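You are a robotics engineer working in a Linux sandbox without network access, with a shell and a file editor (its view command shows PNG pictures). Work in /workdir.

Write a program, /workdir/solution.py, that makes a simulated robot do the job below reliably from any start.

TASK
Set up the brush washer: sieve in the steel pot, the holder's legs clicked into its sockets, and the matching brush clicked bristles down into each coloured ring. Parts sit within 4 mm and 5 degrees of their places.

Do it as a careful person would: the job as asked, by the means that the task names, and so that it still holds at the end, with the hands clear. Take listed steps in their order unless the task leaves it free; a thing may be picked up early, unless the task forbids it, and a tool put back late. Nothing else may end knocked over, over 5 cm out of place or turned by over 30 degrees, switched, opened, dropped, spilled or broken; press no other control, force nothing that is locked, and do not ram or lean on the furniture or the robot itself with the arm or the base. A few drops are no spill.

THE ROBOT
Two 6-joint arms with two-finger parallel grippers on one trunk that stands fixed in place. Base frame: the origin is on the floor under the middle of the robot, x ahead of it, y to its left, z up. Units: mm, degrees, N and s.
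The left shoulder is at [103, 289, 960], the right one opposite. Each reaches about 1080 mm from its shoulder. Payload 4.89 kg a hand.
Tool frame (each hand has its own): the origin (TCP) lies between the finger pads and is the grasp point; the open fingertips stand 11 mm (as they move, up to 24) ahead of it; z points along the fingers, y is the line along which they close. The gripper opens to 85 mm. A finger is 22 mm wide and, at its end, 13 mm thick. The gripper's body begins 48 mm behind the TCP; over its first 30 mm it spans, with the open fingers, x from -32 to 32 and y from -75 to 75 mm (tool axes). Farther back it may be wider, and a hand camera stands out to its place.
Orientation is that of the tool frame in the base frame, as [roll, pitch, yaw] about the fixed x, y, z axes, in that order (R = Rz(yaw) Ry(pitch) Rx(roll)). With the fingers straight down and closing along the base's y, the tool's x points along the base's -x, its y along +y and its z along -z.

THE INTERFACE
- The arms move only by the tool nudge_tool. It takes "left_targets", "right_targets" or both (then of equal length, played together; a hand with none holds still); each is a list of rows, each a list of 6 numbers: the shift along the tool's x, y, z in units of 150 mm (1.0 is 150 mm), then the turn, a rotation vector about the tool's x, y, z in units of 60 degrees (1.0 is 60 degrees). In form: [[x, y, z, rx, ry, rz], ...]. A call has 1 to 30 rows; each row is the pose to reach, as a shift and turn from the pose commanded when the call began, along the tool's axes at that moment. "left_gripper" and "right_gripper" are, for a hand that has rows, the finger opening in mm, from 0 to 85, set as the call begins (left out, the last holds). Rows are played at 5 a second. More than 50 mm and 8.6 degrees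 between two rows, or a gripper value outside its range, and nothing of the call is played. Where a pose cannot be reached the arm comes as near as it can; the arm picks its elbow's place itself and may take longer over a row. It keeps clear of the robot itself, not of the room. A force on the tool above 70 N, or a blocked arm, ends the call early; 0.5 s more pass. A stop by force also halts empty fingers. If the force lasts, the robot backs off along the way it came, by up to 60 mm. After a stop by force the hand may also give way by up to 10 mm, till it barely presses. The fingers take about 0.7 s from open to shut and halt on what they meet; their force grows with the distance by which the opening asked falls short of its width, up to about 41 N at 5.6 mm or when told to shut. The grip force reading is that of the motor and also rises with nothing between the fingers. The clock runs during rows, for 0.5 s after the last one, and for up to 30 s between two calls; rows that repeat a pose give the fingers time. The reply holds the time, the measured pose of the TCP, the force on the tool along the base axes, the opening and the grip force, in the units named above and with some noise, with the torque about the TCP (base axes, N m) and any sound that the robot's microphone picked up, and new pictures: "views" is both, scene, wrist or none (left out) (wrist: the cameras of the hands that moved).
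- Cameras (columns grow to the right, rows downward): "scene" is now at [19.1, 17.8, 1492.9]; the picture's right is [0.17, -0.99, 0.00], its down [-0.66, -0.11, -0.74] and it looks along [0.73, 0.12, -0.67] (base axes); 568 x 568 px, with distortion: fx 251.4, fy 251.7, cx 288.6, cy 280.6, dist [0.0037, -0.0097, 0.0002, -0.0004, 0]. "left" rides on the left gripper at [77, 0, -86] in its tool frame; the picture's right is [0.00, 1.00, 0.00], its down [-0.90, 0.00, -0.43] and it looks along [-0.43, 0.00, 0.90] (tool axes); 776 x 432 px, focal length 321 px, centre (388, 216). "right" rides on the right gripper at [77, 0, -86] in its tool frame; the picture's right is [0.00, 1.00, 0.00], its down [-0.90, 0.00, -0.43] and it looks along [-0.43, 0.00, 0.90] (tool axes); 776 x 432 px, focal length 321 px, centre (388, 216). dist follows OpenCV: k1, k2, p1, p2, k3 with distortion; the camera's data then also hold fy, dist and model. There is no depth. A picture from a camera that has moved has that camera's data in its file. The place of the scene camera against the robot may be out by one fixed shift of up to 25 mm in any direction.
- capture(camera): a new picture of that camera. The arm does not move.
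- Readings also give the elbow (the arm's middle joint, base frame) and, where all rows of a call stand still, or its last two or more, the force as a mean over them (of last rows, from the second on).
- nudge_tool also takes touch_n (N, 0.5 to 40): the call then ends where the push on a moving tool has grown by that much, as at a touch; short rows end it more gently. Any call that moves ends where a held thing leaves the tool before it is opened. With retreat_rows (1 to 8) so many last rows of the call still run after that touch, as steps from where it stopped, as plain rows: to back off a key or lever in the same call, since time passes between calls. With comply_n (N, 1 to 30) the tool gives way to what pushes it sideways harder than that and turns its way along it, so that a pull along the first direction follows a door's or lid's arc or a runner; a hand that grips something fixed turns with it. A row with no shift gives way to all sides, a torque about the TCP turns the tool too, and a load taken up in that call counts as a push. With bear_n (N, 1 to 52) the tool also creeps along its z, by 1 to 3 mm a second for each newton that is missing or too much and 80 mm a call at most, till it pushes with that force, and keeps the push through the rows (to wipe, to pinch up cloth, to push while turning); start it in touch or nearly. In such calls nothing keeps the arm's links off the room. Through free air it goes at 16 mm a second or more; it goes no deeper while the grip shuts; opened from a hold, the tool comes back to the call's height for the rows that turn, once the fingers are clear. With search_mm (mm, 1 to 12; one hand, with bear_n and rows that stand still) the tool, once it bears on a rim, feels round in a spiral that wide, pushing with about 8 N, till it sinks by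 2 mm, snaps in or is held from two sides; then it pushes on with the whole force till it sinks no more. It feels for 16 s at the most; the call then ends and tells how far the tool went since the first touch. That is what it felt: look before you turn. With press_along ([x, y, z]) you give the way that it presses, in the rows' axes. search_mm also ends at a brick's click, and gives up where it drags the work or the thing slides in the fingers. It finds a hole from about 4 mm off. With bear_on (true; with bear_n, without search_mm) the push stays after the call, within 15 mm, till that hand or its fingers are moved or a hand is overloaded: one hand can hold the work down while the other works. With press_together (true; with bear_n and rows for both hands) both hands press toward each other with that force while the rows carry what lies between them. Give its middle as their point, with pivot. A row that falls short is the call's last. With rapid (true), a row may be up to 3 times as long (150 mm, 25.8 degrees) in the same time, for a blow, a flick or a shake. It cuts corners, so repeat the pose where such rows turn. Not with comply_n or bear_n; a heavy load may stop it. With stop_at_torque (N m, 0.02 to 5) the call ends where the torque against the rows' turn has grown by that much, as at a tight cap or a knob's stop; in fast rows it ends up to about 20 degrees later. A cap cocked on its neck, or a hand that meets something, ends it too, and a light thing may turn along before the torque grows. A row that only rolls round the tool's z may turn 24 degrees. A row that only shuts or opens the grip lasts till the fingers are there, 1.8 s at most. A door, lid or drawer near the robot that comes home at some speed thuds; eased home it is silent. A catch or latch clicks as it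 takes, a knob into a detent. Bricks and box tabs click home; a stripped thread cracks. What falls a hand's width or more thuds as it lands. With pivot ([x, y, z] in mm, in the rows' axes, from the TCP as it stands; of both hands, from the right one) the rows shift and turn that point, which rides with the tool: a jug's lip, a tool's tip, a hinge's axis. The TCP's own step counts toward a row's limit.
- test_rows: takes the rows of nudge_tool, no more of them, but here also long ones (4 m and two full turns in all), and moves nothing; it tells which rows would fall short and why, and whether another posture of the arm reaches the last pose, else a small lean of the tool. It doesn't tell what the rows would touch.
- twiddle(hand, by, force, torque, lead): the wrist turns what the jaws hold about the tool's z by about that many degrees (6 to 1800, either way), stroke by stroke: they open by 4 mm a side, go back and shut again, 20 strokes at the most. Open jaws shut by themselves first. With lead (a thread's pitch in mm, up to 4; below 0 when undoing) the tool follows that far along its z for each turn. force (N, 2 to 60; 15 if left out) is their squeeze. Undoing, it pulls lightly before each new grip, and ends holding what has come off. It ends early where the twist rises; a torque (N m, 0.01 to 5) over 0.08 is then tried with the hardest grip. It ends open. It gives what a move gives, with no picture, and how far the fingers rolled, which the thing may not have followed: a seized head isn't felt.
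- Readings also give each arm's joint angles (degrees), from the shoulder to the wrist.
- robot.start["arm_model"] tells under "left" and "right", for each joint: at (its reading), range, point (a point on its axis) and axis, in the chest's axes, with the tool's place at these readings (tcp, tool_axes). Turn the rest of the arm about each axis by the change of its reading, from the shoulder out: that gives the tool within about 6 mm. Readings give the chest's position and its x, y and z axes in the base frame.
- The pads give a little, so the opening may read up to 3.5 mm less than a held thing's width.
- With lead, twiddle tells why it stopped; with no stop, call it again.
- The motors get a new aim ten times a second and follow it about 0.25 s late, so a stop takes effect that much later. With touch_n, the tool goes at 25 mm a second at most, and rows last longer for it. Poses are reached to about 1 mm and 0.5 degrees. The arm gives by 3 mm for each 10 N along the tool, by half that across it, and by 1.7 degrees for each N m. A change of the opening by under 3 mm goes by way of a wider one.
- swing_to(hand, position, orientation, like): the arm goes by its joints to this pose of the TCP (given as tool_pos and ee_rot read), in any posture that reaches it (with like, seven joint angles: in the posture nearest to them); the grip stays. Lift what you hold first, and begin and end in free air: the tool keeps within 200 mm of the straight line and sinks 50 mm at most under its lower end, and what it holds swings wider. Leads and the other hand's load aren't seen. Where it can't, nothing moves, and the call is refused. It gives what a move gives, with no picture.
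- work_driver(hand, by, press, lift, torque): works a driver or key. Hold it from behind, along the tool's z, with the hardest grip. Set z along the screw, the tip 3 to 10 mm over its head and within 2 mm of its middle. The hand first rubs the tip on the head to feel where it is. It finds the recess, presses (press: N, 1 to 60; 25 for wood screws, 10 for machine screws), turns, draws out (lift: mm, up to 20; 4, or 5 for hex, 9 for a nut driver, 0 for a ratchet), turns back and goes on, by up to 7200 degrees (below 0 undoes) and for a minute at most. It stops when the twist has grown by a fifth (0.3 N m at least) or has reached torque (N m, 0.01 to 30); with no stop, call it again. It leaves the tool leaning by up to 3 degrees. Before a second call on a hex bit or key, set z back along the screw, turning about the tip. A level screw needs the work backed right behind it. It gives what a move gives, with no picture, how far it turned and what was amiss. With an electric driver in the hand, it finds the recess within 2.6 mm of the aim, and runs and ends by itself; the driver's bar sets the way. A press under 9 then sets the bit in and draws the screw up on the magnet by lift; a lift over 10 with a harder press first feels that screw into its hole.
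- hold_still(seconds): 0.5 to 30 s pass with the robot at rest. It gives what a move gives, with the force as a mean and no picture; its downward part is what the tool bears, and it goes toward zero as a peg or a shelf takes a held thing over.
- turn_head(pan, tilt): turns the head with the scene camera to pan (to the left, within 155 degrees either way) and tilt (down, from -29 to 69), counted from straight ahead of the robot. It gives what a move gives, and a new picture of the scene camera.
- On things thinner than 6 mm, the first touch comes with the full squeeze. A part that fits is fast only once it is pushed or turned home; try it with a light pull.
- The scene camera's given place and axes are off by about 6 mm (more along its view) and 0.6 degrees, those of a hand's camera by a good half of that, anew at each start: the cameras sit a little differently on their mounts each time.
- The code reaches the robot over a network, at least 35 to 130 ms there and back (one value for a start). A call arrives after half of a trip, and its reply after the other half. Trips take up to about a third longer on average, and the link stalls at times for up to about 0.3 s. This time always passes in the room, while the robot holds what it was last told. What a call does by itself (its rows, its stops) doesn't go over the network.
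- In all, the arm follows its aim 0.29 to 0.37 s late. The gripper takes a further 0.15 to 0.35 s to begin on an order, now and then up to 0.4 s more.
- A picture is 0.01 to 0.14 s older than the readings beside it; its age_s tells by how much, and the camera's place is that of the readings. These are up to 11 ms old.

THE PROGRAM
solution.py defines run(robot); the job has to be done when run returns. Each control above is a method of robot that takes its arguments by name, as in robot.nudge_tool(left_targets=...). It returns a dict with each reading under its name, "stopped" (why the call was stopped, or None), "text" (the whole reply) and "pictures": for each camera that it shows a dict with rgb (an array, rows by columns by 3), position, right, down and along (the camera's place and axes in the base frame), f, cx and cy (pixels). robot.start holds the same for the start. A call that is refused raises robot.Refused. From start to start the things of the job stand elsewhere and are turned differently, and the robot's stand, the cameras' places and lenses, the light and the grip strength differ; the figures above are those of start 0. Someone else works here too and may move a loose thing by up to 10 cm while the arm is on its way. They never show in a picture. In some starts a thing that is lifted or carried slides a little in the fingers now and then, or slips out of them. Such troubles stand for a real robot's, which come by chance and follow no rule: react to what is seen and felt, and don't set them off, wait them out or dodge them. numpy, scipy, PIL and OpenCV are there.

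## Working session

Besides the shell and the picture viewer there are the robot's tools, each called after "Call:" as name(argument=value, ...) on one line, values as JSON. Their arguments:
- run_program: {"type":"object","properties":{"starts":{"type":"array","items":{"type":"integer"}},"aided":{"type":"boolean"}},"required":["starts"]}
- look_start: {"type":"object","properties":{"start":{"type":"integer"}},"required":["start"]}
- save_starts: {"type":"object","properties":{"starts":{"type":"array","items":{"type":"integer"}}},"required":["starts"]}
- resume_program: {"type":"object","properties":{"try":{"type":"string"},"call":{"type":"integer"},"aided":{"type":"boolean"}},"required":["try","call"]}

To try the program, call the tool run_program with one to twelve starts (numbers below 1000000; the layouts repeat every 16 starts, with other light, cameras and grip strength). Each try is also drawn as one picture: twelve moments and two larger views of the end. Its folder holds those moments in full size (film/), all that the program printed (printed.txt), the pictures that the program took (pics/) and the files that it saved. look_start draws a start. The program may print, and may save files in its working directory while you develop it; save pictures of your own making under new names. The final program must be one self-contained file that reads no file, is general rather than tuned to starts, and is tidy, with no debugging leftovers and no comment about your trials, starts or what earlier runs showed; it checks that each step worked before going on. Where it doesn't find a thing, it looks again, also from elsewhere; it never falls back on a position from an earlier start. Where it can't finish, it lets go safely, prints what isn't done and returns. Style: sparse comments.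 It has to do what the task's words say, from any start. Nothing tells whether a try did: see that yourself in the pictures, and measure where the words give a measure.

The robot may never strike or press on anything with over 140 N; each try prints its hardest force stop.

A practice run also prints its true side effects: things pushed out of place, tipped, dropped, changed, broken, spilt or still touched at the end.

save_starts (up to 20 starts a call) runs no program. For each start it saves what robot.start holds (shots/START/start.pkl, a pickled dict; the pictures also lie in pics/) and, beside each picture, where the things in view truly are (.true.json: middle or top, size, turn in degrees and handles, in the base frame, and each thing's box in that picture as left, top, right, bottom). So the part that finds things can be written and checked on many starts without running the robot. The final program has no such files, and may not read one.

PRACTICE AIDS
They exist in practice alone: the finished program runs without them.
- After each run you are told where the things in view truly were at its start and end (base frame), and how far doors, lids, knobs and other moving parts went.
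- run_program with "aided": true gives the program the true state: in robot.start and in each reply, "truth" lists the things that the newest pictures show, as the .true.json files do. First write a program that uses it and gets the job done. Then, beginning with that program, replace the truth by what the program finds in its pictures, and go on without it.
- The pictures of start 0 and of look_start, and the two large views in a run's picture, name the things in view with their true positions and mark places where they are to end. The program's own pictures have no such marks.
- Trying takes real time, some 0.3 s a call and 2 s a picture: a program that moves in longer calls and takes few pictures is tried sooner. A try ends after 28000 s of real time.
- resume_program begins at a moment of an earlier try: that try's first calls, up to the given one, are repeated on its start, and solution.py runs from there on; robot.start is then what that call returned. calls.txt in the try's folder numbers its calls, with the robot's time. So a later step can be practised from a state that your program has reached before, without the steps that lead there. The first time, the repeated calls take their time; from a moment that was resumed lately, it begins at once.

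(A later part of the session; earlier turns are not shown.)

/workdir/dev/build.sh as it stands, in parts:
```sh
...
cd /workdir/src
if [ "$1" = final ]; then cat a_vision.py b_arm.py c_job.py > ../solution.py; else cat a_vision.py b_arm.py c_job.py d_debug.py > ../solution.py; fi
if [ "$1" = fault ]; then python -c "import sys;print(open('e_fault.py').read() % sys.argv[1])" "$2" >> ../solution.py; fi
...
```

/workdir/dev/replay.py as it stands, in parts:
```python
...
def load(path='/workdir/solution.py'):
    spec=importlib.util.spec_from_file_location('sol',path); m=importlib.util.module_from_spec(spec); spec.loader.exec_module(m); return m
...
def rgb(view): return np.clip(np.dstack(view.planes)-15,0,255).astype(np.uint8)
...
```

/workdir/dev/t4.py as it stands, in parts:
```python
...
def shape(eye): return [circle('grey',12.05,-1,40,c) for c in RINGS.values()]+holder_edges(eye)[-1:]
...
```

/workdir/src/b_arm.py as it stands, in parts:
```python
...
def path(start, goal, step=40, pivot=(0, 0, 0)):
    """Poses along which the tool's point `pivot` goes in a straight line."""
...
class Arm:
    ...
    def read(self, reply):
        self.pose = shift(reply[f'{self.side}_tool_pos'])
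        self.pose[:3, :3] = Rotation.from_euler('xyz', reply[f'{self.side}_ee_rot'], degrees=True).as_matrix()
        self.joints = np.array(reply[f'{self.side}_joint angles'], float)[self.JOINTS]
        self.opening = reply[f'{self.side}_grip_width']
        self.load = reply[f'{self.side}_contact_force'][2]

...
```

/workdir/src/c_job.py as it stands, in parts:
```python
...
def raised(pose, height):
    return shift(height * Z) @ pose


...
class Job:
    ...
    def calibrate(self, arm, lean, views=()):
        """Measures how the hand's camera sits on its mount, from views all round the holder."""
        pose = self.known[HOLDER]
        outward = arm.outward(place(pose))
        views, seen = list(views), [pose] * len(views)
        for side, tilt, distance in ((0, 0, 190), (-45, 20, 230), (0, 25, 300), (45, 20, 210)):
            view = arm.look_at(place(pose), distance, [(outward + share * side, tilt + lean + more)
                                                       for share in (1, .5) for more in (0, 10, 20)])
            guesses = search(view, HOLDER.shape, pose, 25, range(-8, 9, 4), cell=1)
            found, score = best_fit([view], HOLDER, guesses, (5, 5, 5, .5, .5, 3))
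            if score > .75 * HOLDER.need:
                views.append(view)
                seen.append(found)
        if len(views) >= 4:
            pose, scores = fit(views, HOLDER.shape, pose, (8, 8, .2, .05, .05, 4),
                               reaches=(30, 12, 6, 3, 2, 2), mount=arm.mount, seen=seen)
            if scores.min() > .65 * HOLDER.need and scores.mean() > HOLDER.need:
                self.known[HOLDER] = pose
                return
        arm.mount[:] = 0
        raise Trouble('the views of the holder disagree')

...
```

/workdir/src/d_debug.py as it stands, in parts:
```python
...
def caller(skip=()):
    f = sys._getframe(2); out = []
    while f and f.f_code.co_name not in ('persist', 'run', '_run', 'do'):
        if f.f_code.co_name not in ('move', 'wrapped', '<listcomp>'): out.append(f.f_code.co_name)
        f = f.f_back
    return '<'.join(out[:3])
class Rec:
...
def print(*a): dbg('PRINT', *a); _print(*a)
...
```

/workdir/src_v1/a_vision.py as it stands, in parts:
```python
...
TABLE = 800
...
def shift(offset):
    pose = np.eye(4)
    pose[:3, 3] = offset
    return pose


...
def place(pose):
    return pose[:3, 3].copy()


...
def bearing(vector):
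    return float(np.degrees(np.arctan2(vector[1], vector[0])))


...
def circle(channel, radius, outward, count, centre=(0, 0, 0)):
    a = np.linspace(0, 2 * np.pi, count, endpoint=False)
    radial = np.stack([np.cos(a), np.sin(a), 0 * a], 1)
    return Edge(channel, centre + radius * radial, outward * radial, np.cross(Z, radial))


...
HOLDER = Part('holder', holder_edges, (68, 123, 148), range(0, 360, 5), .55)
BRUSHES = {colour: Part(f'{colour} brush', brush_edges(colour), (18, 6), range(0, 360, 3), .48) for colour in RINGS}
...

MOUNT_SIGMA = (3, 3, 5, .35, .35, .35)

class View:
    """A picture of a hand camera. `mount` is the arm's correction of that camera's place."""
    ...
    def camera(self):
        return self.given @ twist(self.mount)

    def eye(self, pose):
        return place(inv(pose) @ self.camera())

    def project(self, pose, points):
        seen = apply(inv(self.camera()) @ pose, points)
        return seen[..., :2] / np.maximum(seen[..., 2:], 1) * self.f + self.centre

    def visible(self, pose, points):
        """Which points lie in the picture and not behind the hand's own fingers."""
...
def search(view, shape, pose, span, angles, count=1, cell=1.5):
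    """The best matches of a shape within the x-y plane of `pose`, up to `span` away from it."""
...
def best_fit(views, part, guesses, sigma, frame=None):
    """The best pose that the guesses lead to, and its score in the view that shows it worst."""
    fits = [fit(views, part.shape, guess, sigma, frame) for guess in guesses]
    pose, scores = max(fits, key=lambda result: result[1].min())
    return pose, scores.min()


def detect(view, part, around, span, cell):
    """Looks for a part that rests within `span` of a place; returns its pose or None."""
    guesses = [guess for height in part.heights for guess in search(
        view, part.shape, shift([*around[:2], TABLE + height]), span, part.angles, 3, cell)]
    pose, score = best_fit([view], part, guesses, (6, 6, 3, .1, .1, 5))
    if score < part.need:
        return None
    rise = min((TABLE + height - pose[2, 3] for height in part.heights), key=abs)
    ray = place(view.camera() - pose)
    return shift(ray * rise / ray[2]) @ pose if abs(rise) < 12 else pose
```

Call:
run_program(starts=[100,101,102,103,104,105,106,107,108,109,110,111], aided=true)

```text
start 100: the program ran to its end; ended at 527 s after 257 calls; force stops 0; side effects: none; picture: runs/010_start100/film.png
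truly, at the start (base frame, mm): steel pot middle [789.0, 102.0, 840.0], turned 84.0 degrees; round sieve middle [832.0, 304.0, 845.0], turned -30.0 degrees; brush holder middle [841.0, 463.0, 844.0], turned -54.0 degrees; red bristle brush middle [775.0, -135.0, 818.0], turned -171.0 degrees; yellow bristle brush middle [835.0, -125.0, 818.0], turned -171.0 degrees; green bristle brush middle [716.0, -144.0, 818.0], turned -171.0 degrees; brush rest middle [773.0, -121.0, 809.0], turned -81.0 degrees
truly, at the end (base frame, mm): steel pot middle [789.0, 102.0, 840.0], turned 84.0 degrees; round sieve middle [797.0, 101.0, 849.0], turned -44.0 degrees; brush holder middle [802.0, 109.0, 900.0], turned -36.0 degrees; red bristle brush middle [807.0, 3.0, 807.0], turned 68.0 degrees; yellow bristle brush middle [785.0, 126.0, 946.0], turned 42.0 degrees; green bristle brush middle [781.0, 80.0, 946.0], turned 42.0 degrees; brush rest middle [772.0, -122.0, 809.0], turned -82.0 degrees
truly, parts that move: orange clamp lever turns from 2 (shut) to 48 (open) degrees: 1.5 at the start, 1.5 to 1.5 on the way, 1.5 at the end
FAULT ('brush', 'seat_brush', 3)
Trouble: the red brush cannot be made out in the hand
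Trouble: the red brush cannot be reached
Trouble: the red brush cannot be reached
Trouble: the red brush cannot be reached
Trouble: the red brush cannot be reached
Trouble: the red brush cannot be reached
Trouble: the red brush cannot be reached
Trouble: the red brush cannot be reached
Not done: the red brush is not clicked into its ring
calls 258 cpu 221

start 101: the program ran to its end; ended at 494 s after 288 calls; force stops 0; side effects: none; picture: runs/010_start101/film.png
truly, at the start (base frame, mm): steel pot middle [754.0, 105.0, 840.0], turned -180.0 degrees; round sieve middle [765.0, 255.0, 845.0], turned -16.0 degrees; brush holder middle [818.0, 426.0, 844.0], turned 132.0 degrees; red bristle brush middle [836.0, -117.0, 818.0], turned -170.0 degrees; yellow bristle brush middle [895.0, -106.0, 818.0], turned -170.0 degrees; green bristle brush middle [777.0, -127.0, 818.0], turned -170.0 degrees; brush rest middle [833.0, -103.0, 809.0], turned -80.0 degrees
truly, at the end (base frame, mm): steel pot middle [754.0, 104.0, 840.0], turned 180.0 degrees; round sieve middle [755.0, 112.0, 849.0], turned -27.0 degrees; brush holder middle [746.0, 115.0, 900.0], turned 70.0 degrees; red bristle brush middle [750.0, 138.0, 946.0], turned 32.0 degrees; yellow bristle brush middle [734.0, 94.0, 946.0], turned 31.0 degrees; green bristle brush middle [780.0, 102.0, 946.0], turned 53.0 degrees; brush rest middle [834.0, -103.0, 809.0], turned -80.0 degrees
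truly, parts that move: orange clamp lever turns from 2 (shut) to 48 (open) degrees: 1.5 at the start, 1.5 to 1.5 on the way, 1.5 at the end
FAULT ('brush', 'seat_brush', 2)
Trouble: the sieve has moved
Trouble: the part slipped out of the fingers
The brush washer is set up.
calls 289 cpu 141

start 102: the program ran to its end; ended at 407 s after 230 calls; force stops 0; side effects: none; picture: runs/010_start102/film.png
truly, at the start (base frame, mm): steel pot middle [886.0, 212.0, 840.0], turned -90.0 degrees; round sieve middle [847.0, 387.0, 845.0], turned -21.0 degrees; brush holder middle [830.0, 529.0, 844.0], turned -1.0 degrees; red bristle brush middle [853.0, -20.0, 818.0], turned 177.0 degrees; yellow bristle brush middle [913.0, -23.0, 818.0], turned 177.0 degrees; green bristle brush middle [794.0, -17.0, 818.0], turned 177.0 degrees
truly, at the end (base frame, mm): steel pot middle [886.0, 212.0, 840.0], turned -90.0 degrees; round sieve middle [878.0, 212.0, 849.0], turned -37.0 degrees; brush holder middle [888.0, 212.0, 900.0], turned -90.0 degrees; red bristle brush middle [892.0, 188.0, 946.0], turned 29.0 degrees; yellow bristle brush middle [892.0, 235.0, 946.0], turned 26.0 degrees; green bristle brush middle [852.0, 212.0, 946.0], turned 25.0 degrees
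truly, parts that move: orange clamp lever turns from 2 (shut) to 48 (open) degrees: 1.5 at the start, 1.5 to 1.5 on the way, 1.5 at the end
FAULT ('sieve', 'carry', 2)
Trouble: the part slipped out of the fingers
The brush washer is set up.
calls 231 cpu 111

start 103: the program ran to its end; ended at 937 s after 349 calls; force stops 0; side effects: washer red on the floor; picture: runs/010_start103/film.png
truly, at the start (base frame, mm): steel pot middle [836.0, 176.0, 840.0], turned -105.0 degrees; round sieve middle [830.0, 399.0, 845.0], turned -56.0 degrees; brush holder middle [842.0, 540.0, 844.0], turned 92.0 degrees; red bristle brush middle [857.0, -60.0, 818.0], turned -164.0 degrees; yellow bristle brush middle [915.0, -44.0, 818.0], turned -164.0 degrees; green bristle brush middle [799.0, -76.0, 818.0], turned -164.0 degrees
truly, at the end (base frame, mm): steel pot middle [836.0, 176.0, 840.0], turned -105.0 degrees; round sieve middle [829.0, 179.0, 849.0], turned -72.0 degrees; brush holder middle [827.0, 187.0, 900.0], turned 15.0 degrees; red bristle brush middle [577.0, -34.0, 7.0], turned 134.0 degrees; yellow bristle brush middle [803.0, 185.0, 946.0], turned 23.0 degrees; green bristle brush middle [837.0, 152.0, 946.0], turned 32.0 degrees
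truly, parts that move: orange clamp lever turns from 2 (shut) to 48 (open) degrees: 1.5 at the start, 1.5 to 1.5 on the way, 1.5 at the end
FAULT ('brush', 'seat_brush', 3)
Trouble: the red brush cannot be made out in the hand
Trouble: the red brush is not to be seen
Trouble: the red brush is not to be seen
Trouble: the red brush is not to be seen
Trouble: the red brush is not to be seen
Trouble: the red brush is not to be seen
Trouble: the red brush is not to be seen
Trouble: the red brush is not to be seen
Not done: the red brush is not clicked into its ring
calls 350 cpu 508

start 104: the program ran to its end; ended at 220 s after 132 calls; force stops 0; side effects: none; picture: runs/010_start104/film.png
truly, at the start (base frame, mm): steel pot middle [844.0, 123.0, 840.0], turned -83.0 degrees; round sieve middle [900.0, 281.0, 845.0], turned -4.0 degrees; brush holder middle [851.0, 474.0, 844.0], turned -119.0 degrees; red bristle brush middle [846.0, -118.0, 818.0], turned -176.0 degrees; yellow bristle brush middle [905.0, -114.0, 818.0], turned -176.0 degrees; green bristle brush middle [786.0, -123.0, 818.0], turned -176.0 degrees; brush rest middle [844.0, -105.0, 809.0], turned -86.0 degrees
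truly, at the end (base frame, mm): steel pot middle [844.0, 123.0, 840.0], turned -83.0 degrees; round sieve middle [900.0, 281.0, 845.0], turned -4.0 degrees; brush holder middle [851.0, 474.0, 844.0], turned -119.0 degrees; red bristle brush middle [846.0, -118.0, 818.0], turned -176.0 degrees; yellow bristle brush middle [905.0, -114.0, 818.0], turned -176.0 degrees; green bristle brush middle [786.0, -123.0, 818.0], turned -176.0 degrees; brush rest middle [844.0, -105.0, 809.0], turned -86.0 degrees
FAULT ('brush', 'seat_brush', 3)
Trouble: the views of the holder disagree
Trouble: the views of the holder disagree
Trouble: the views of the holder disagree
Trouble: the views of the holder disagree
Trouble: the views of the holder disagree
Trouble: the views of the holder disagree
Trouble: the views of the holder disagree
Trouble: the views of the holder disagree
Not done: the sieve is not in the pot; the holder is not clicked in; the yellow brush is not clicked into its ring; the green brush is not clicked into its ring; the red brush is not clicked into its ring
calls 133 cpu 82

start 105: the program ran to its end; ended at 479 s after 285 calls; force stops 0; side effects: none; picture: runs/010_start105/film.png
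truly, at the start (base frame, mm): steel pot middle [811.0, 224.0, 840.0], turned 53.0 degrees; round sieve middle [821.0, 404.0, 845.0], turned 24.0 degrees; brush holder middle [819.0, 561.0, 844.0], turned -39.0 degrees; red bristle brush middle [797.0, -20.0, 818.0], turned 172.0 degrees; yellow bristle brush middle [856.0, -28.0, 818.0], turned 172.0 degrees; green bristle brush middle [737.0, -11.0, 818.0], turned 172.0 degrees
truly, at the end (base frame, mm): steel pot middle [811.0, 224.0, 840.0], turned 53.0 degrees; round sieve middle [817.0, 221.0, 849.0], turned 12.0 degrees; brush holder middle [825.0, 224.0, 900.0], turned -67.0 degrees; red bristle brush middle [839.0, 204.0, 946.0], turned 31.0 degrees; yellow bristle brush middle [820.0, 247.0, 946.0], turned -5.0 degrees; green bristle brush middle [792.0, 210.0, 946.0], turned 30.0 degrees
truly, parts that move: orange clamp lever turns from 2 (shut) to 48 (open) degrees: 1.5 at the start, 1.5 to 1.5 on the way, 1.5 at the end
FAULT ('brush', 'seat_brush', 2)
Trouble: the part slipped out of the fingers
The brush washer is set up.
calls 286 cpu 134

start 106: the program ran to its end; ended at 417 s after 247 calls; force stops 0; side effects: none; picture: runs/010_start106/film.png
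truly, at the start (base frame, mm): steel pot middle [816.0, 209.0, 840.0], turned 113.0 degrees; round sieve middle [800.0, 390.0, 845.0], turned 2.0 degrees; brush holder middle [825.0, 596.0, 844.0], turned -28.0 degrees; red bristle brush middle [857.0, -47.0, 818.0], turned 144.0 degrees; yellow bristle brush middle [906.0, -82.0, 818.0], turned 144.0 degrees; green bristle brush middle [809.0, -12.0, 818.0], turned 144.0 degrees
truly, at the end (base frame, mm): steel pot middle [816.0, 210.0, 840.0], turned 113.0 degrees; round sieve middle [823.0, 212.0, 849.0], turned -11.0 degrees; brush holder middle [824.0, 221.0, 900.0], turned -7.0 degrees; red bristle brush middle [848.0, 223.0, 946.0], turned 29.0 degrees; yellow bristle brush middle [801.0, 229.0, 946.0], turned 33.0 degrees; green bristle brush middle [819.0, 185.0, 946.0], turned 33.0 degrees
truly, parts that move: orange clamp lever turns from 2 (shut) to 48 (open) degrees: 1.5 at the start, 1.5 to 1.5 on the way, 1.5 at the end
FAULT ('brush', 'press_home', 2)
The brush washer is set up.
calls 248 cpu 112

start 107: the program ran to its end; ended at 476 s after 273 calls; force stops 0; side effects: none; picture: runs/010_start107/film.png
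truly, at the start (base frame, mm): steel pot middle [793.0, 120.0, 840.0], turned -146.0 degrees; round sieve middle [855.0, 328.0, 845.0], turned 101.0 degrees; brush holder middle [799.0, 486.0, 844.0], turned 2.0 degrees; red bristle brush middle [809.0, -116.0, 818.0], turned -157.0 degrees; yellow bristle brush middle [864.0, -93.0, 818.0], turned -157.0 degrees; green bristle brush middle [754.0, -140.0, 818.0], turned -157.0 degrees; brush rest middle [803.0, -104.0, 809.0], turned -67.0 degrees
truly, at the end (base frame, mm): steel pot middle [793.0, 120.0, 840.0], turned -146.0 degrees; round sieve middle [789.0, 127.0, 849.0], turned 85.0 degrees; brush holder middle [793.0, 134.0, 900.0], turned -26.0 degrees; red bristle brush middle [816.0, 128.0, 946.0], turned 32.0 degrees; yellow bristle brush middle [774.0, 148.0, 946.0], turned 21.0 degrees; green bristle brush middle [777.0, 102.0, 946.0], turned 28.0 degrees; brush rest middle [804.0, -104.0, 809.0], turned -67.0 degrees
truly, parts that move: orange clamp lever turns from 2 (shut) to 48 (open) degrees: 1.5 at the start, 1.5 to 1.5 on the way, 1.5 at the end
FAULT ('brush', 'seat_brush', 2)
Trouble: the part slipped out of the fingers
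Trouble: the red brush has moved
The brush washer is set up.
calls 274 cpu 144

start 108: the program ran to its end; ended at 965 s after 363 calls; force stops 0; side effects: washer green on the floor; picture: runs/010_start108/film.png
truly, at the start (base frame, mm): steel pot middle [694.0, 163.0, 840.0], turned 88.0 degrees; round sieve middle [785.0, 306.0, 845.0], turned -38.0 degrees; brush holder middle [717.0, 476.0, 844.0], turned 43.0 degrees; red bristle brush middle [755.0, -84.0, 818.0], turned -153.0 degrees; yellow bristle brush middle [808.0, -57.0, 818.0], turned -153.0 degrees; green bristle brush middle [701.0, -110.0, 818.0], turned -153.0 degrees; gesso tub lid middle [980.0, 420.0, 884.0], turned 0.0 degrees
truly, at the end (base frame, mm): steel pot middle [694.0, 163.0, 840.0], turned 88.0 degrees; round sieve middle [701.0, 162.0, 849.0], turned -50.0 degrees; brush holder middle [692.0, 163.0, 900.0], turned 88.0 degrees; red bristle brush middle [688.0, 187.0, 946.0], turned 33.0 degrees; yellow bristle brush middle [687.0, 140.0, 946.0], turned 32.0 degrees; brush rest middle [748.0, -72.0, 809.0], turned -63.0 degrees
truly, parts that move: orange clamp lever turns from 2 (shut) to 48 (open) degrees: 1.5 at the start, 1.5 to 1.5 on the way, 1.5 at the end
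FAULT ('brush', 'seat_brush', 3)
Trouble: the green brush cannot be made out in the hand
Trouble: the green brush is not to be seen
Trouble: the green brush is not to be seen
Trouble: the green brush is not to be seen
Trouble: the green brush is not to be seen
Trouble: the green brush is not to be seen
Trouble: the green brush is not to be seen
Trouble: the green brush is not to be seen
Not done: the green brush is not clicked into its ring
calls 364 cpu 566

start 109: the program ran to its end; ended at 417 s after 231 calls; force stops 0; side effects: none; picture: runs/010_start109/film.png
truly, at the start (base frame, mm): steel pot middle [771.0, 160.0, 840.0], turned 2.0 degrees; round sieve middle [743.0, 328.0, 845.0], turned -77.0 degrees; brush holder middle [757.0, 535.0, 844.0], turned 5.0 degrees; red bristle brush middle [745.0, -33.0, 818.0], turned 178.0 degrees; yellow bristle brush middle [805.0, -34.0, 818.0], turned 178.0 degrees; green bristle brush middle [685.0, -31.0, 818.0], turned 178.0 degrees; brush rest middle [745.0, -19.0, 809.0], turned -91.0 degrees; art brush middle [910.0, -50.0, 805.0], turned 93.0 degrees
truly, at the end (base frame, mm): steel pot middle [769.0, 161.0, 840.0], turned 2.0 degrees; round sieve middle [769.0, 155.0, 849.0], turned -89.0 degrees; brush holder middle [769.0, 163.0, 900.0], turned 2.0 degrees; red bristle brush middle [793.0, 168.0, 946.0], turned 34.0 degrees; yellow bristle brush middle [746.0, 167.0, 946.0], turned 33.0 degrees; green bristle brush middle [771.0, 127.0, 946.0], turned 32.0 degrees
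truly, parts that move: orange clamp lever turns from 2 (shut) to 48 (open) degrees: 1.5 at the start, 1.5 to 1.5 on the way, 1.5 at the end
FAULT ('sieve', 'carry', 2)
Trouble: the part slipped out of the fingers
The brush washer is set up.
calls 232 cpu 130

start 110: the program ran to its end; ended at 786 s after 444 calls; force stops 0; side effects: none; picture: runs/010_start110/film.png
truly, at the start (base frame, mm): steel pot middle [724.0, 191.0, 840.0], turned 174.0 degrees; round sieve middle [784.0, 364.0, 845.0], turned -1.0 degrees; brush holder middle [780.0, 530.0, 844.0], turned -155.0 degrees; red bristle brush middle [724.0, -38.0, 818.0], turned -173.0 degrees; yellow bristle brush middle [784.0, -30.0, 818.0], turned -173.0 degrees; green bristle brush middle [665.0, -46.0, 818.0], turned -173.0 degrees; brush rest middle [722.0, -25.0, 809.0], turned -83.0 degrees; art brush middle [910.0, -50.0, 805.0], turned 93.0 degrees
truly, at the end (base frame, mm): steel pot middle [725.0, 190.0, 840.0], turned 174.0 degrees; round sieve middle [726.0, 198.0, 849.0], turned -15.0 degrees; brush holder middle [718.0, 203.0, 900.0], turned 54.0 degrees; red bristle brush middle [728.0, 224.0, 946.0], turned 58.0 degrees; yellow bristle brush middle [701.0, 186.0, 946.0], turned 30.0 degrees; green bristle brush middle [747.0, 182.0, 961.0], turned 69.0 degrees; brush rest middle [724.0, -24.0, 809.0], turned -82.0 degrees
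truly, parts that move: orange clamp lever turns from 2 (shut) to 48 (open) degrees: 1.5 at the start, 1.5 to 1.5 on the way, 1.5 at the end
FAULT ('brush', 'seat_brush', 1)
Trouble: the part slipped out of the fingers
Trouble: the part slipped out of the fingers
Trouble: the green brush does not click home
Trouble: the green brush does not click home
Trouble: the green brush does not click home
Trouble: the green brush does not click home
Trouble: the green brush does not click home
Trouble: the green brush does not click home
Trouble: the green brush does not click home
Not done: the green brush is not clicked into its ring
calls 445 cpu 197

start 111: the program ran to its end; ended at 459 s after 255 calls; force stops 0; side effects: none; picture: runs/010_start111/film.png
truly, at the start (base frame, mm): steel pot middle [753.0, 187.0, 840.0], turned 14.0 degrees; round sieve middle [806.0, 326.0, 845.0], turned 92.0 degrees; brush holder middle [769.0, 489.0, 844.0], turned 167.0 degrees; red bristle brush middle [740.0, -83.0, 818.0], turned -167.0 degrees; yellow bristle brush middle [798.0, -70.0, 818.0], turned -167.0 degrees; green bristle brush middle [681.0, -97.0, 818.0], turned -167.0 degrees; brush rest middle [736.0, -70.0, 809.0], turned -77.0 degrees
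truly, at the end (base frame, mm): steel pot middle [753.0, 186.0, 840.0], turned 14.0 degrees; round sieve middle [755.0, 180.0, 849.0], turned 80.0 degrees; brush holder middle [748.0, 173.0, 900.0], turned 134.0 degrees; red bristle brush middle [729.0, 187.0, 946.0], turned 33.0 degrees; yellow bristle brush middle [761.0, 153.0, 946.0], turned 28.0 degrees; green bristle brush middle [774.0, 198.0, 946.0], turned 30.0 degrees; brush rest middle [737.0, -70.0, 809.0], turned -77.0 degrees
truly, parts that move: orange clamp lever turns from 2 (shut) to 48 (open) degrees: 1.5 at the start, 1.5 to 1.5 on the way, 1.5 at the end
FAULT ('holder', 'carry', 2)
Trouble: the part slipped out of the fingers
The brush washer is set up.
calls 256 cpu 137
```

```bash
cd /workdir && grep -E "fit|CAL|PRINT" runs/010_start104/dbg.txt | head -17 | cut -c1-170; echo; grep -n "slipped\|INJ" runs/010_start110/dbg.txt;  awk '/INJECTED/{f=1} f' runs/010_start110/dbg.txt | grep -v "pic \|track" | head -75 | cut -c1-175
```

```text
PRINT FAULT ('brush', 'seat_brush', 3)
   fit detect<locate<prepare holder n9 score 0.71 [839.1 472.8 862.9] yaw -29.4 xz -0.0 moved [ 6.1  2.8 -5.1] 0.6
   fit detect<locate<prepare holder n9 score 0.73 [843.5 476.  855.6] yaw -29.5 xz -0.0 moved [  5.5  -0.4 -12.4] 0.5
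   fit calibrate<prepare holder n1 score 0.78 [844.2 476.1 854.1] yaw -29.5 xz -0.1 moved [ 0.7  0.1 -1.5] 0.1
   fit calibrate<prepare holder n1 score 0.79 [845.7 472.7 855.1] yaw -29.6 xz -0.1 moved [ 0.6 -0.1 -0.4] 0.1
   fit calibrate<prepare holder n1 score 0.79 [850.2 476.4 854.8] yaw -29.3 xz -0.1 moved [ 0.8  0.2 -0.7] 0.3
   fit calibrate<prepare holder n1 score 0.69 [849.1 482.1 854. ] yaw -29.6 xz -0.1 moved [ 0.4  1.  -1.5] 0.3
   CAL [1.9, -3.29, -5.86, 0.14, 0.1, -0.04] [0.11, 0.78, 0.79, 0.66] [842.7 478.3 855.6] yaw -29.5 xz -0.0
PRINT Trouble: the views of the holder disagree
   fit detect<locate<prepare holder n9 score 0.73 [843.9 476.1 855.3] yaw -29.5 xz -0.0 moved [  5.9  -1.  -12.7] 0.5
   fit calibrate<prepare holder n1 score 0.81 [844.1 476.1 854.2] yaw -29.5 xz -0.1 moved [ 1.6  0.4 -1.1] 0.1
   fit calibrate<prepare holder n1 score 0.78 [845.6 472.2 855.2] yaw -29.6 xz -0.2 moved [ 0.5  0.2 -0.1] 0.2
   fit calibrate<prepare holder n1 score 0.78 [850.2 476.6 854.9] yaw -29.3 xz -0.1 moved [-0.1 -0.4 -0.4] 0.3
   fit calibrate<prepare holder n1 score 0.69 [849.1 482.1 853.9] yaw -29.5 xz -0.1 moved [ 0.8  0.4 -1.4] 0.3
   CAL [3.19, -3.65, -6.08, 0.16, -0.21, 0.05] [0.11, 0.74, 0.77, 0.64] [842.4 478.  855.3] yaw -29.7 xz -0.0
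PRINT Trouble: the views of the holder disagree
   fit detect<locate<prepare holder n9 score 0.72 [843.7 475.8 855.3] yaw -29.5 xz -0.0 moved [  5.3  -0.3 -12.7] 0.5

103:PRINT Trouble: the part slipped out of the fingers
213:INJECTED red brush [722.9 -14.6 866.9]
215:PRINT Trouble: the part slipped out of the fingers
INJECTED red brush [722.9 -14.6 866.9]
#169 t293 r call<travel<carry [737.1, -138.3, 919.5] [180 -25  97] F [-0.4, -0.6, 0.5] w 0.0  
PRINT Trouble: the part slipped out of the fingers
#170 t296 r call<fingers<recover [737.1, -138.2, 919.8] [180 -25  97] F [0.6, -0.5, -0.2] w 32.0  
#171 t297 r call<recover [741.1, -163.1, 973.2] [180 -25  97] F [0.3, -0.2, -0.4] w 32.0  
#172 t298 r call<recover [741.1, -163.0, 973.1] [180 -25  97] F [1.1, -0.4, 0.9] w 32.0  
   fit in_ring<brush red brush n1 score 0.03 [728.3 224.2 922.9] yaw -128.7 xz -89.9 moved [-0.  -0.1 -0. ] 0.1
   fit in_ring<brush red brush n1 score 0.00 [728.3 224.3 922.9] yaw -137.1 xz -90.0 moved [0. 0. 0.] 0.0
#175 t303 r call<travel<look_at [696.0, -69.1, 966.3] [ 180    0 -173] F [0.6, 0.3, -0.5] w 32.0  
#176 t304 r call<look_at<look_closely [694.7, -69.2, 964.6] [ 180    0 -173] F [-0.3, 0.5, -0.5] w 32.0  
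   fit detect<locate<seat_brush red brush n6 score 0.84 [723.3 -15.3 818.9] yaw 97.4 xz 0.0 moved [-14.5 105.2   0.9] 178.4
#178 t313 r call<travel<pick [734.6, -100.5, 949.8] [180 -25  98] F [0.2, 0.6, -0.6] w 32.0  
#179 t314 r call<pick<seat_brush [734.2, -98.9, 948.6] [180 -25  97] F [0.5, -0.8, 0.9] w 32.0  
   fit pick<seat_brush<brush red brush n1 score 0.70 [723.1 -15.3 819.4] yaw 97.4 xz -0.0 moved [-0.7 -0.3  1.4] 0.0
#181 t316 r call<travel<pick [734.6, -99.3, 881.2] [-180  -25   97] F [-1.2, -0.6, 1.0] w 32.0  
#182 t318 r call<pick<seat_brush [733.5, -99.5, 834.2] [-180  -25   97] F [-1.0, -0.1, 0.5] w 32.0  
#183 t319 r call<settle<pick [734.7, -100.4, 829.2] [-180  -25   97] F [0.8, -0.6, -0.5] w 32.0  
#184 t320 r call<settle<pick [733.9, -99.2, 831.0] [-180  -25   97] F [-0.3, 0.7, 0.7] w 32.0  
#185 t321 r call<settle<pick [734.1, -99.8, 829.7] [-180  -25   97] F [0.3, 0.3, -0.5] w 32.0  
   fit pick<seat_brush<brush red brush n1 score 0.79 [722.  -15.5 817.7] yaw 97.9 xz 0.0 moved [-1.1 -0.2 -1.7] 0.5
#187 t324 r call<fingers<pick [734.1, -99.7, 829.8] [-180  -25   97] F [-0.5, 0.8, 0.1] w 12.1  
#188 t326 r call<seat_brush<brush [733.9, -99.6, 873.5] [-180  -25   97] F [-0.2, 0.7, 0.2] w 12.1  
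#189 t327 r call<travel<carry [738.9, -139.8, 919.2] [180 -25  98] F [0.7, -0.3, -0.6] w 12.1  
#190 t332 r call<travel<carry [646.6, 150.6, 1136.0] [-180   65 -137] F [0.1, -0.2, 0.3] w 11.7  
   fit measure_brush<seat_brush<brush red brush n3 score 0.62 [ 656.6  159.4 1047. ] yaw 29.3 xz -89.3 moved [ 2.1  1.8 -4. ] 0.6
#192 t334 r call<travel<carry [645.9, 147.0, 1137.7] [ 180   65 -137] F [-0.4, 0.2, -0.3] w 11.7  
#193 t336 r call<travel<carry [718.9, 214.2, 1135.7] [ 180   64 -138] F [-0.1, 0.0, -0.5] w 11.7  
   fit measure_brush<seat_brush<brush red brush n3 score 0.55 [ 727.5  222.2 1045.8] yaw 172.1 xz -89.9 moved [-0.1 -0.2 -0.7] 0.0
#195 t338 r call<seat_brush<brush [720.4, 217.1, 1114.0] [ 180   64 -137] F [-0.8, 0.2, -0.1] w 11.7  
   fit measure_brush<seat_brush<brush red brush n3 score 0.55 [ 728.8  224.9 1023.8] yaw 174.9 xz -89.9 moved [-0.1 -0.3 -0.4] 0.1
#197 t340 r call<settle<seat_brush [719.4, 217.7, 1106.0] [ 180   64 -138] F [-1.1, 0.7, 1.0] w 11.7  
#198 t341 r call<settle<seat_brush [719.8, 216.6, 1104.8] [ 180   64 -138] F [0.5, -0.1, -0.5] w 11.7  
#199 t344 r call<press_home<seat_brush [718.4, 216.0, 1080.4] [-180   64 -137] F [0.2, -0.1, 0.2] w 11.7  
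#200 t346 r call<press_home<seat_brush [718.4, 214.3, 1056.2] [-180   64 -136] F [0.5, 0.3, 0.0] w 11.7  
#201 t348 r call<press_home<seat_brush [719.0, 214.7, 1031.4] [-180   64 -136] F [0.2, 0.6, -0.1] w 11.7  
#202 t349 r call<press_home<seat_brush [719.3, 214.8, 1020.2] [-180   64 -136] F [-0.4, 0.5, 0.0] w 11.7  
#203 t350 r call<press_home<seat_brush [719.9, 215.4, 1016.7] [-180   64 -137] F [-0.5, 0.4, 0.4] w 11.7  
#204 t352 r call<press_home<seat_brush [719.5, 215.2, 1013.9] [-180   64 -136] F [0.2, 0.6, -0.2] w 11.7  
#205 t353 r call<press_home<seat_brush [720.0, 215.0, 1012.3] [ 180   64 -137] F [-1.2, 0.2, 2.2] w 11.7  
#206 t354 r call<press_home<seat_brush [719.4, 215.3, 1011.6] [ 180   64 -137] F [-2.4, 2.2, 4.9] w 11.7 snap 
#207 t358 r call<fingers<release [719.3, 215.4, 1011.6] [-180   64 -137] F [1.0, -0.1, -0.1] w 32.0  
#208 t359 r call<release<seat_brush [710.9, 206.0, 1016.1] [-180   64 -137] F [-0.6, -0.2, -0.7] w 32.0  
#209 t360 r call<release<seat_brush [661.1, 158.3, 1050.6] [-180   64 -137] F [-0.3, 0.1, -0.2] w 32.0  
   fit in_ring<brush red brush n1 score 0.64 [728.4 224.4 921.2] yaw -29.3 xz -89.4 moved [ 0.1  0.1 -1.7] 0.6
   fit in_ring<brush green brush n1 score 0.03 [747.8 181.7 923. ] yaw 78.5 xz -90.0 moved [-0. -0.  0.] 0.0
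   fit in_ring<brush green brush n1 score 0.02 [747.8 181.8 922.9] yaw -59.9 xz -88.9 moved [-0.   0.1 -0. ] 1.1
#213 t364 r call<travel<locate [644.5, -128.0, 1128.1] [180  15 180] F [0.3, -0.1, 0.2] w 32.0  
   fit detect<locate<seat_brush green brush n6 score 0.86 [664.  -21.3 818.4] yaw 97.7 xz -0.0 moved [-14.5 105.7   0.4] 178.7
#215 t376 r call<travel<look_at [638.2, -76.3, 963.0] [-180    0 -172] F [-0.5, 0.1, -0.6] w 32.0  
#216 t378 r call<look_at<look_closely [638.2, -75.5, 965.1] [ 180    0 -172] F [-0.1, 0.2, 0.7] w 32.0  
   fit detect<locate<seat_brush green brush n6 score 0.59 [ 679.8 -100.4  806.8] yaw -82.4 xz -0.0 moved [  1.4  26.4 -11.2] 1.4
#218 t387 r call<travel<look_at [634.5, -56.0, 966.0] [ 180    0 -172] F [-0.3, 0.8, -0.6] w 32.0  
#219 t388 r call<look_at<look_closely [634.5, -56.0, 965.8] [ 180    0 -172] F [-0.3, 0.1, 0.1] w 32.0  
   fit detect<locate<seat_brush green brush n6 score 0.61 [665.4 -33.  818.3] yaw 97.5 xz 0.0 moved [-12.6  93.7   0.3] 178.5
#221 t398 r call<travel<look_at [638.1, -87.2, 964.7] [ 180    0 -172] F [-0.4, 0.4, -0.1] w 32.0  
#222 t399 r call<look_at<look_closely [638.3, -86.4, 964.4] [ 180    0 -172] F [-0.3, 1.0, -0.8] w 32.0  
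   fit detect<locate<seat_brush green brush n6 score 0.59 [ 679.9 -101.2  806.8] yaw -82.5 xz -0.0 moved [  1.2  26.4 -11.2] 1.5
#224 t410 r call<travel<locate [699.6, -0.0, 1130.5] [-180   14 -180] F [0.4, -0.3, 0.2] w 32.0  
   fit detect<locate<seat_brush green brush n6 score 0.82 [664.3 -22.1 817.1] yaw 97.8 xz 0.0 moved [ 1.8  0.4 -0.9] 1.2
#226 t425 r call<travel<look_at [640.6, -75.2, 964.6] [ 180    0 -172] F [-0.7, 0.7, -0.2] w 32.0  
#227 t426 r call<look_at<look_closely [636.6, -76.2, 965.4] [-180    0 -172] F [0.2, 0.0, -0.3] w 32.0  
   fit detect<locate<seat_brush green brush n6 score 0.58 [ 679.8 -102.3  806.7] yaw -82.4 xz -0.0 moved [  1.4  25.3 -11.3] 1.4
#229 t436 r call<travel<look_at [634.6, -58.0, 965.3] [-180    0 -173] F [0.2, -0.2, 0.3] w 32.0  
#230 t437 r call<look_at<look_closely [633.7, -58.1, 964.4] [ 180    0 -173] F [-0.9, 1.0, 0.1] w 32.0  
   fit detect<locate<seat_brush green brush n6 score 0.59 [ 680.1 -102.3  806.7] yaw -82.4 xz -0.0 moved [  1.   25.3 -11.3] 1.4
#232 t449 r call<travel<pick [669.4, -18.3, 947.5] [180 -15 -82] F [-0.3, 0.3, -0.5] w 32.0  
#233 t450 r call<pick<seat_brush [669.1, -17.5, 947.8] [180 -15 -82] F [0.4, -0.2, 1.1] w 32.0  
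   fit pick<seat_brush<brush green brush n1 score 0.52 [ 674.4 -103.4  818.6] yaw -82.2 xz -1.0 moved [-6.  -1.  12.6] 1.0
#235 t452 r call<travel<pick [664.2, -19.1, 877.9] [-180  -24  -83] F [0.8, 0.8, -0.3] w 32.0  
#236 t454 r call<pick<seat_brush [662.1, -19.1, 836.9] [-180  -24  -82] F [-0.3, -0.1, -0.1] w 32.0  
#237 t455 r call<settle<pick [662.3, -19.1, 831.0] [180 -24 -82] F [-0.1, 0.1, 0.0] w 32.0  
   fit pick<seat_brush<brush green brush n1 score 0.38 [ 674.6 -103.4  817.9] yaw -82.0 xz -1.0 moved [ 0.2  0.  -0.7] 0.2
#239 t458 r call<fingers<pick [662.3, -19.1, 830.8] [180 -24 -82] F [-0.1, -0.8, 0.2] w 12.8  
#240 t460 r call<seat_brush<brush [662.0, -19.2, 874.9] [180 -24 -82] F [0.1, 0.0, -0.7] w 12.8  
#241 t461 r call<travel<carry [658.2, 19.7, 922.8] [-180  -24  -83] F [0.5, 0.0, -0.4] w 12.8  
```

```bash
cd /workdir && cat > dev/fits.py <<'E'
"""Offline access to the fits of dev runs."""
import pickle, sys, cv2, numpy as np
sys.path.insert(0,'/workdir/dev')
from replay import load, rgb, overlay
import types
def src():
    m=types.ModuleType('sol'); exec(compile(''.join(open('/workdir/src/'+f).read() for f in ('a_vision.py','b_arm.py','c_job.py')),'sol','exec'),m.__dict__); return m
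S=src()
PARTS={p.name:p for p in [S.POT,S.SIEVE,S.HOLDER,*S.BRUSHES.values()]}
class Run:
    def __init__(s,d):
        s.d=d; s.log=pickle.load(open(d+'/log.pkl','rb')); s.fits=pickle.load(open(d+'/fits.pkl','rb'))
    def view(s,spec):
        i,side,tool,opening,mount=spec; p=s.log[i][2]['pictures'][side]
        return S.View({**p,'rgb':cv2.imdecode(p['rgb'],1)},tool,opening,mount)
    def select(s,caller='',part=''):
        return [f for f in s.fits if f['caller'].startswith(caller) and part in f['part']]
def P(p): return f'{S.place(p).round(1)} yaw {S.bearing(p[:3,0]):.1f}'
E
cat > /tmp/a.py <<'E'
import sys; sys.path.insert(0,'/workdir/dev')
from fits import *
R=Run('/workdir/runs/010_start110')
F=R.select('detect','green')
f=F[1]; v=R.view(f['views'][0]); part=PARTS[f['part']]
true,sc=S.best_fit([v],part,[F[0]['pose']],(6,6,3,.1,.1,5)); print(P(true),sc)
for h in (18,6):
  for g in S.search(v,part.shape,S.shift([*F[0]['pose'][:2,3],800+h]),140,part.angles,3,1.1):
    p,sc=S.best_fit([v],part,[g],(6,6,3,.1,.1,5)); print(h,P(g),'->',P(p),round(sc,2))
im=rgb(v)[:,:,::-1].copy()
im=cv2.resize(im,None,fx=1.6,fy=1.6,interpolation=cv2.INTER_CUBIC)
for p,c in ((true,(255,0,255)),):
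  for e in part.shape(v.eye(p)):
    for q,vis in zip(v.project(p,e.points),v.visible(p,e.points)): cv2.circle(im,tuple((q*1.6).astype(int).tolist()),1,c if vis else (0,0,255),-1)
cv2.imwrite('/tmp/m.png',im)
E
python /tmp/a.py
```

```text
[663.7 -21.9 819.3] yaw 97.6 0.8431737880774645
18 [ 678.3 -126.9  818. ] yaw -81.0 -> [ 678.8 -127.2  818.7] yaw -80.8 0.48
18 [666.2 -46.6 818. ] yaw 99.0 -> [668.4 -46.3 817.4] yaw 97.0 0.4
18 [ 675.  -104.9  818. ] yaw -81.0 -> [ 675.1 -104.9  818.2] yaw -82.5 0.53
6 [ 682.7 -120.3  806. ] yaw -81.0 -> [ 683.3 -121.9  805.6] yaw -81.1 0.53
6 [670.6 -41.1 806. ] yaw 99.0 -> [672.5 -38.9 806. ] yaw 97.2 0.52
6 [679.4 -99.4 806. ] yaw -81.0 -> [679.7 -99.4 806.7] yaw -82.4 0.6
```

View /tmp/m.png

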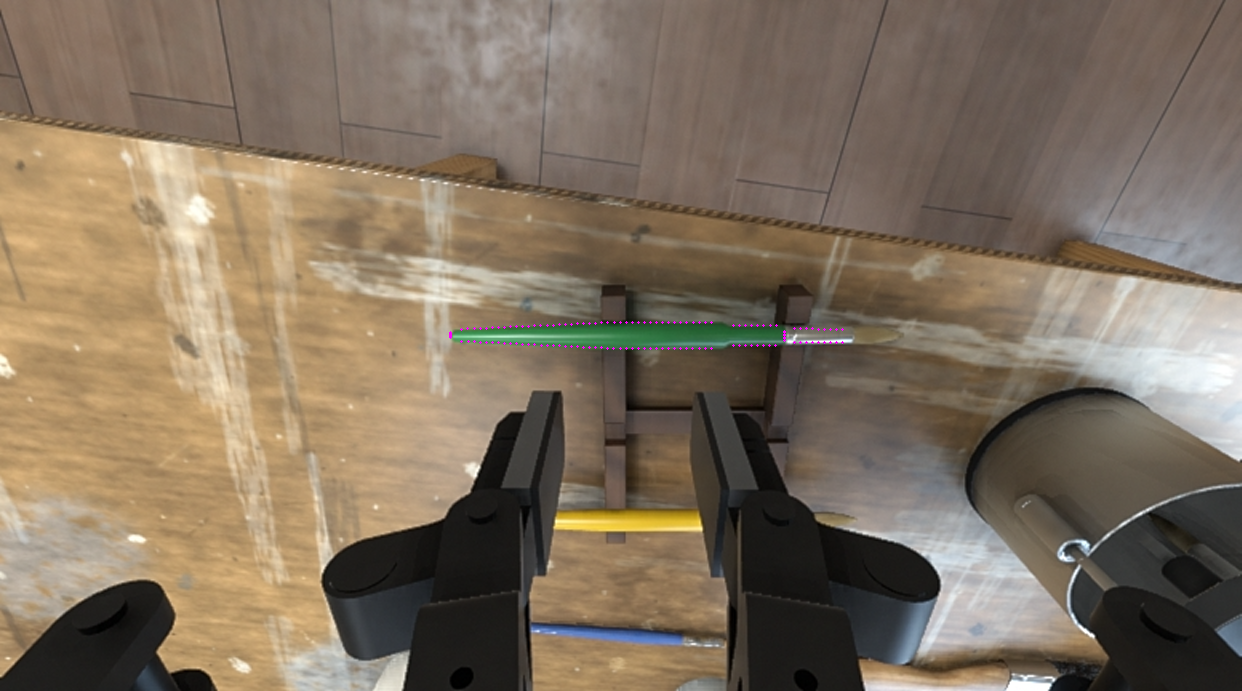

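```bash
cd /workdir && cat > dev/ed.py <<'E'
class F:
    def __init__(s,name): s.p='/workdir/src/'+name; s.s=open(s.p).read()
    def sub(s,old,new):
        assert s.s.count(old)==1,(s.s.count(old),old); s.s=s.s.replace(old,new)
    def between(s,a,b,new):
        i=s.s.index(a); j=s.s.index(b,i) if b else len(s.s); s.s=s.s[:i]+new+s.s[j:]
    def __enter__(s): return s
    def __exit__(s,t,*a):
        if t is None: open(s.p,'w').write(s.s)
E
python - <<'E'
import sys; sys.path.insert(0,'/workdir/dev')
from ed import F
with F('a_vision.py') as f:
    f.between("def detect(",None,'''def rise_to_rest(part, pose):
    return min((TABLE + height - pose[2, 3] for height in part.heights), key=abs)


def detect(view, part, around, span, cell):
    """Looks for a part that rests within `span` of a place; returns its pose or None."""
    def best_match(*sweeps):
        planes = [shift([*around[:2], TABLE + height]) for height in part.heights]
        guesses = [guess for plane, angles in product(planes, sweeps)
                   for guess in search(view, part.shape, plane, span, angles, 3, cell)]
        return best_fit([view], part, guesses, (6, 6, 3, .1, .1, 5))

    pose, score = best_match(part.angles)
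    if part.shape in BRUSH_SHAPES and score > .6 * part.need:  # a brush looks much the same end for end
        finer = bearing(pose[:3, 0]) + np.arange(-3, 3.1, .75)
        pose, score = best_match(finer, finer + 180)
    if score < part.need:
        return None
    rise, ray = rise_to_rest(part, pose), place(view.camera() - pose)
    return shift(ray * rise / ray[2]) @ pose if abs(rise) < 7 else pose
''')
    f.sub("if part.shape in BRUSH_SHAPES and","if part.name.endswith('brush') and")
    f.sub("MOUNT_SIGMA = (3, 3, 5,","MOUNT_SIGMA = (4, 4, 7,")
with F('c_job.py') as f:
    f.sub("""        pose = self.known[HOLDER]
        outward = arm.outward(place(pose))
""","""        pose = raised(self.known[HOLDER], rise_to_rest(HOLDER, self.known[HOLDER]))
        outward = arm.outward(place(pose))
""")
with F('d_debug.py') as f:
    f.sub("('move', 'wrapped', '<listcomp>')","('move', 'call', 'best_match', '<listcomp>')")
    f.sub("'<'.join(out[:3])","'<'.join(out[:3])")
E
python dev/stats.py runs/010_start* | cut -c1-230
cat > /tmp/a.py <<'E'
import sys,glob; sys.path.insert(0,'/workdir/dev')
from fits import *
for d in sorted(glob.glob('/workdir/runs/010_start*')):
    R=Run(d); pots=R.select('detect','pot'); out=[]
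    for f in pots[1:]:
        v=R.view(f['views'][0]); seat=S.shift([*f['pose'][:2,3],818])
        out.append(round(S.best_fit([v],S.SIEVE,[seat],(2,2,1,.1,.1,.1))[1],2))
    print(d[-3:],'sieve at seat',[float(x) for x in out],'in_ring',[f"{f['views'][0][1][0]}{f['score']:.2f}" for f in R.select('in_ring') if f['score']>.15][:9])
E
python /tmp/a.py
```

```text
010_start100 F15 snaps 3 #134thud  red br:59mm/23d/0.16 yellow:5mm/0d/0.6 green :6mm/1d/0.6
010_start101 F12 snaps 4 holder:2mm/4d/0.67
010_start102 F17 snaps 4 
010_start103 F18 snaps 3 #146thud, thud  red br:52mm/18d/0.18
010_start104 F2 snaps 0 
010_start105 F16 snaps 4 sieve:6mm/0d/0.42
010_start106 F15 snaps 4 red br:4mm/1d/0.65 #156touch:call<press_hom
010_start107 F20 snaps 4 red br:4mm/0d/0.71 green :4mm/0d/0.68
010_start108 F14 snaps 3 holder:2mm/4d/0.7 #145thud, thud  #146thud  green :28mm/27d/0.17 red br:4mm/0d/0.61 yellow:6mm/1d/0.61
010_start109 F14 snaps 4 holder:6mm/27d/0.61 yellow:4mm/1d/0.57
010_start110 F23 snaps 3 red br:5mm/1d/0.62 green :8mm/0d/0.46 green :35mm/1d/0.41 #255touch:call<press_hom green :25mm/2d/0.39 green :8mm/1d/0.43
010_start111 F40 snaps 4 holder:7mm/26d/0.6 yellow:4mm/2d/0.63
('calibrate', 'holder') 120 med 0.78 low [(0.51, '102'), (0.55, '102'), (0.57, '110'), (0.57, '111'), (0.59, '102')]
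('detect', 'brush') 182 med 0.62 low [(0.22, '108'), (0.22, '108'), (0.22, '108'), (0.22, '108'), (0.23, '108')]
('detect', 'holder') 67 med 0.83 low [(0.71, '104'), (0.72, '104'), (0.72, '104'), (0.72, '104'), (0.73, '104')]
('detect', 'pot') 34 med 0.68 low [(0.6, '108'), (0.61, '108'), (0.62, '108'), (0.63, '106'), (0.64, '100')]
('detect', 'sieve') 35 med 0.58 low [(0.39, '106'), (0.4, '100'), (0.4, '102'), (0.4, '108'), (0.4, '111')]
('in_ring', 'brush') 204 med 0.11 low [(0.0, '100'), (0.0, '100'), (0.0, '100'), (0.0, '100'), (0.0, '100')]
('measure_brush', 'brush') 95 med 0.58 low [(0.16, '100'), (0.17, '108'), (0.18, '103'), (0.38, '110'), (0.39, '110')]
('measure_upright', 'holder') 23 med 0.66 low [(0.58, '111'), (0.6, '111'), (0.61, '109'), (0.61, '109'), (0.62, '100')]
('measure_upright', 'sieve') 21 med 0.43 low [(0.41, '100'), (0.41, '101'), (0.41, '103'), (0.41, '108'), (0.41, '110')]
('pick', 'brush') 75 med 0.77 low [(0.17, '107'), (0.38, '110'), (0.52, '110'), (0.67, '106'), (0.68, '111')]
('pick', 'holder') 24 med 0.77 low [(0.71, '102'), (0.71, '107'), (0.72, '103'), (0.72, '109'), (0.72, '110')]
('pick', 'sieve') 24 med 0.52 low [(0.09, '101'), (0.43, '103'), (0.43, '109'), (0.44, '101'), (0.45, '100')]
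('track<bring_to_pot', 'pot') 22 med 0.65 low [(0.48, '111'), (0.49, '110'), (0.52, '101'), (0.53, '101'), (0.56, '108')]
('track<watch', 'holder') 219 med 0.7 low [(0.52, '101'), (0.52, '101'), (0.52, '101'), (0.52, '111'), (0.52, '111')]
100 sieve at seat [0.16, 0.45] in_ring ['l0.58', 'l0.63', 'l0.57', 'l0.63']
101 sieve at seat [0.17, 0.16, 0.47] in_ring ['l0.69', 'l0.60', 'r0.22', 'l0.59', 'l0.43', 'l0.62', 'l0.59']
102 sieve at seat [0.14, 0.47] in_ring ['l0.67', 'l0.64', 'l0.21', 'r0.16', 'l0.60', 'l0.65', 'l0.62', 'l0.58']
103 sieve at seat [0.14, 0.49] in_ring ['l0.18', 'l0.73', 'l0.64', 'l0.36', 'r0.71', 'l0.65']
104 sieve at seat [] in_ring []
105 sieve at seat [0.13, 0.47] in_ring ['l0.62', 'l0.60', 'l0.64', 'l0.62', 'l0.60', 'l0.65']
106 sieve at seat [0.14, 0.45] in_ring ['l0.64', 'l0.60', 'l0.64', 'l0.68', 'l0.61', 'l0.64']
107 sieve at seat [0.15, 0.47] in_ring ['l0.66', 'l0.61', 'l0.62', 'l0.67', 'l0.62', 'l0.63']
108 sieve at seat [0.16, 0.48] in_ring ['l0.66', 'l0.64', 'l0.64', 'l0.60']
109 sieve at seat [0.15, 0.48] in_ring ['l0.66', 'l0.59', 'l0.48', 'l0.63', 'l0.60', 'l0.50']
110 sieve at seat [0.14, 0.46] in_ring ['l0.64', 'l0.36', 'r0.46', 'l0.33', 'r0.32', 'r0.36', 'r0.44', 'l0.32', 'r0.32']
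111 sieve at seat [0.12, 0.47] in_ring ['l0.66', 'l0.63', 'l0.67', 'l0.66', 'l0.21', 'r0.71', 'l0.66']
```

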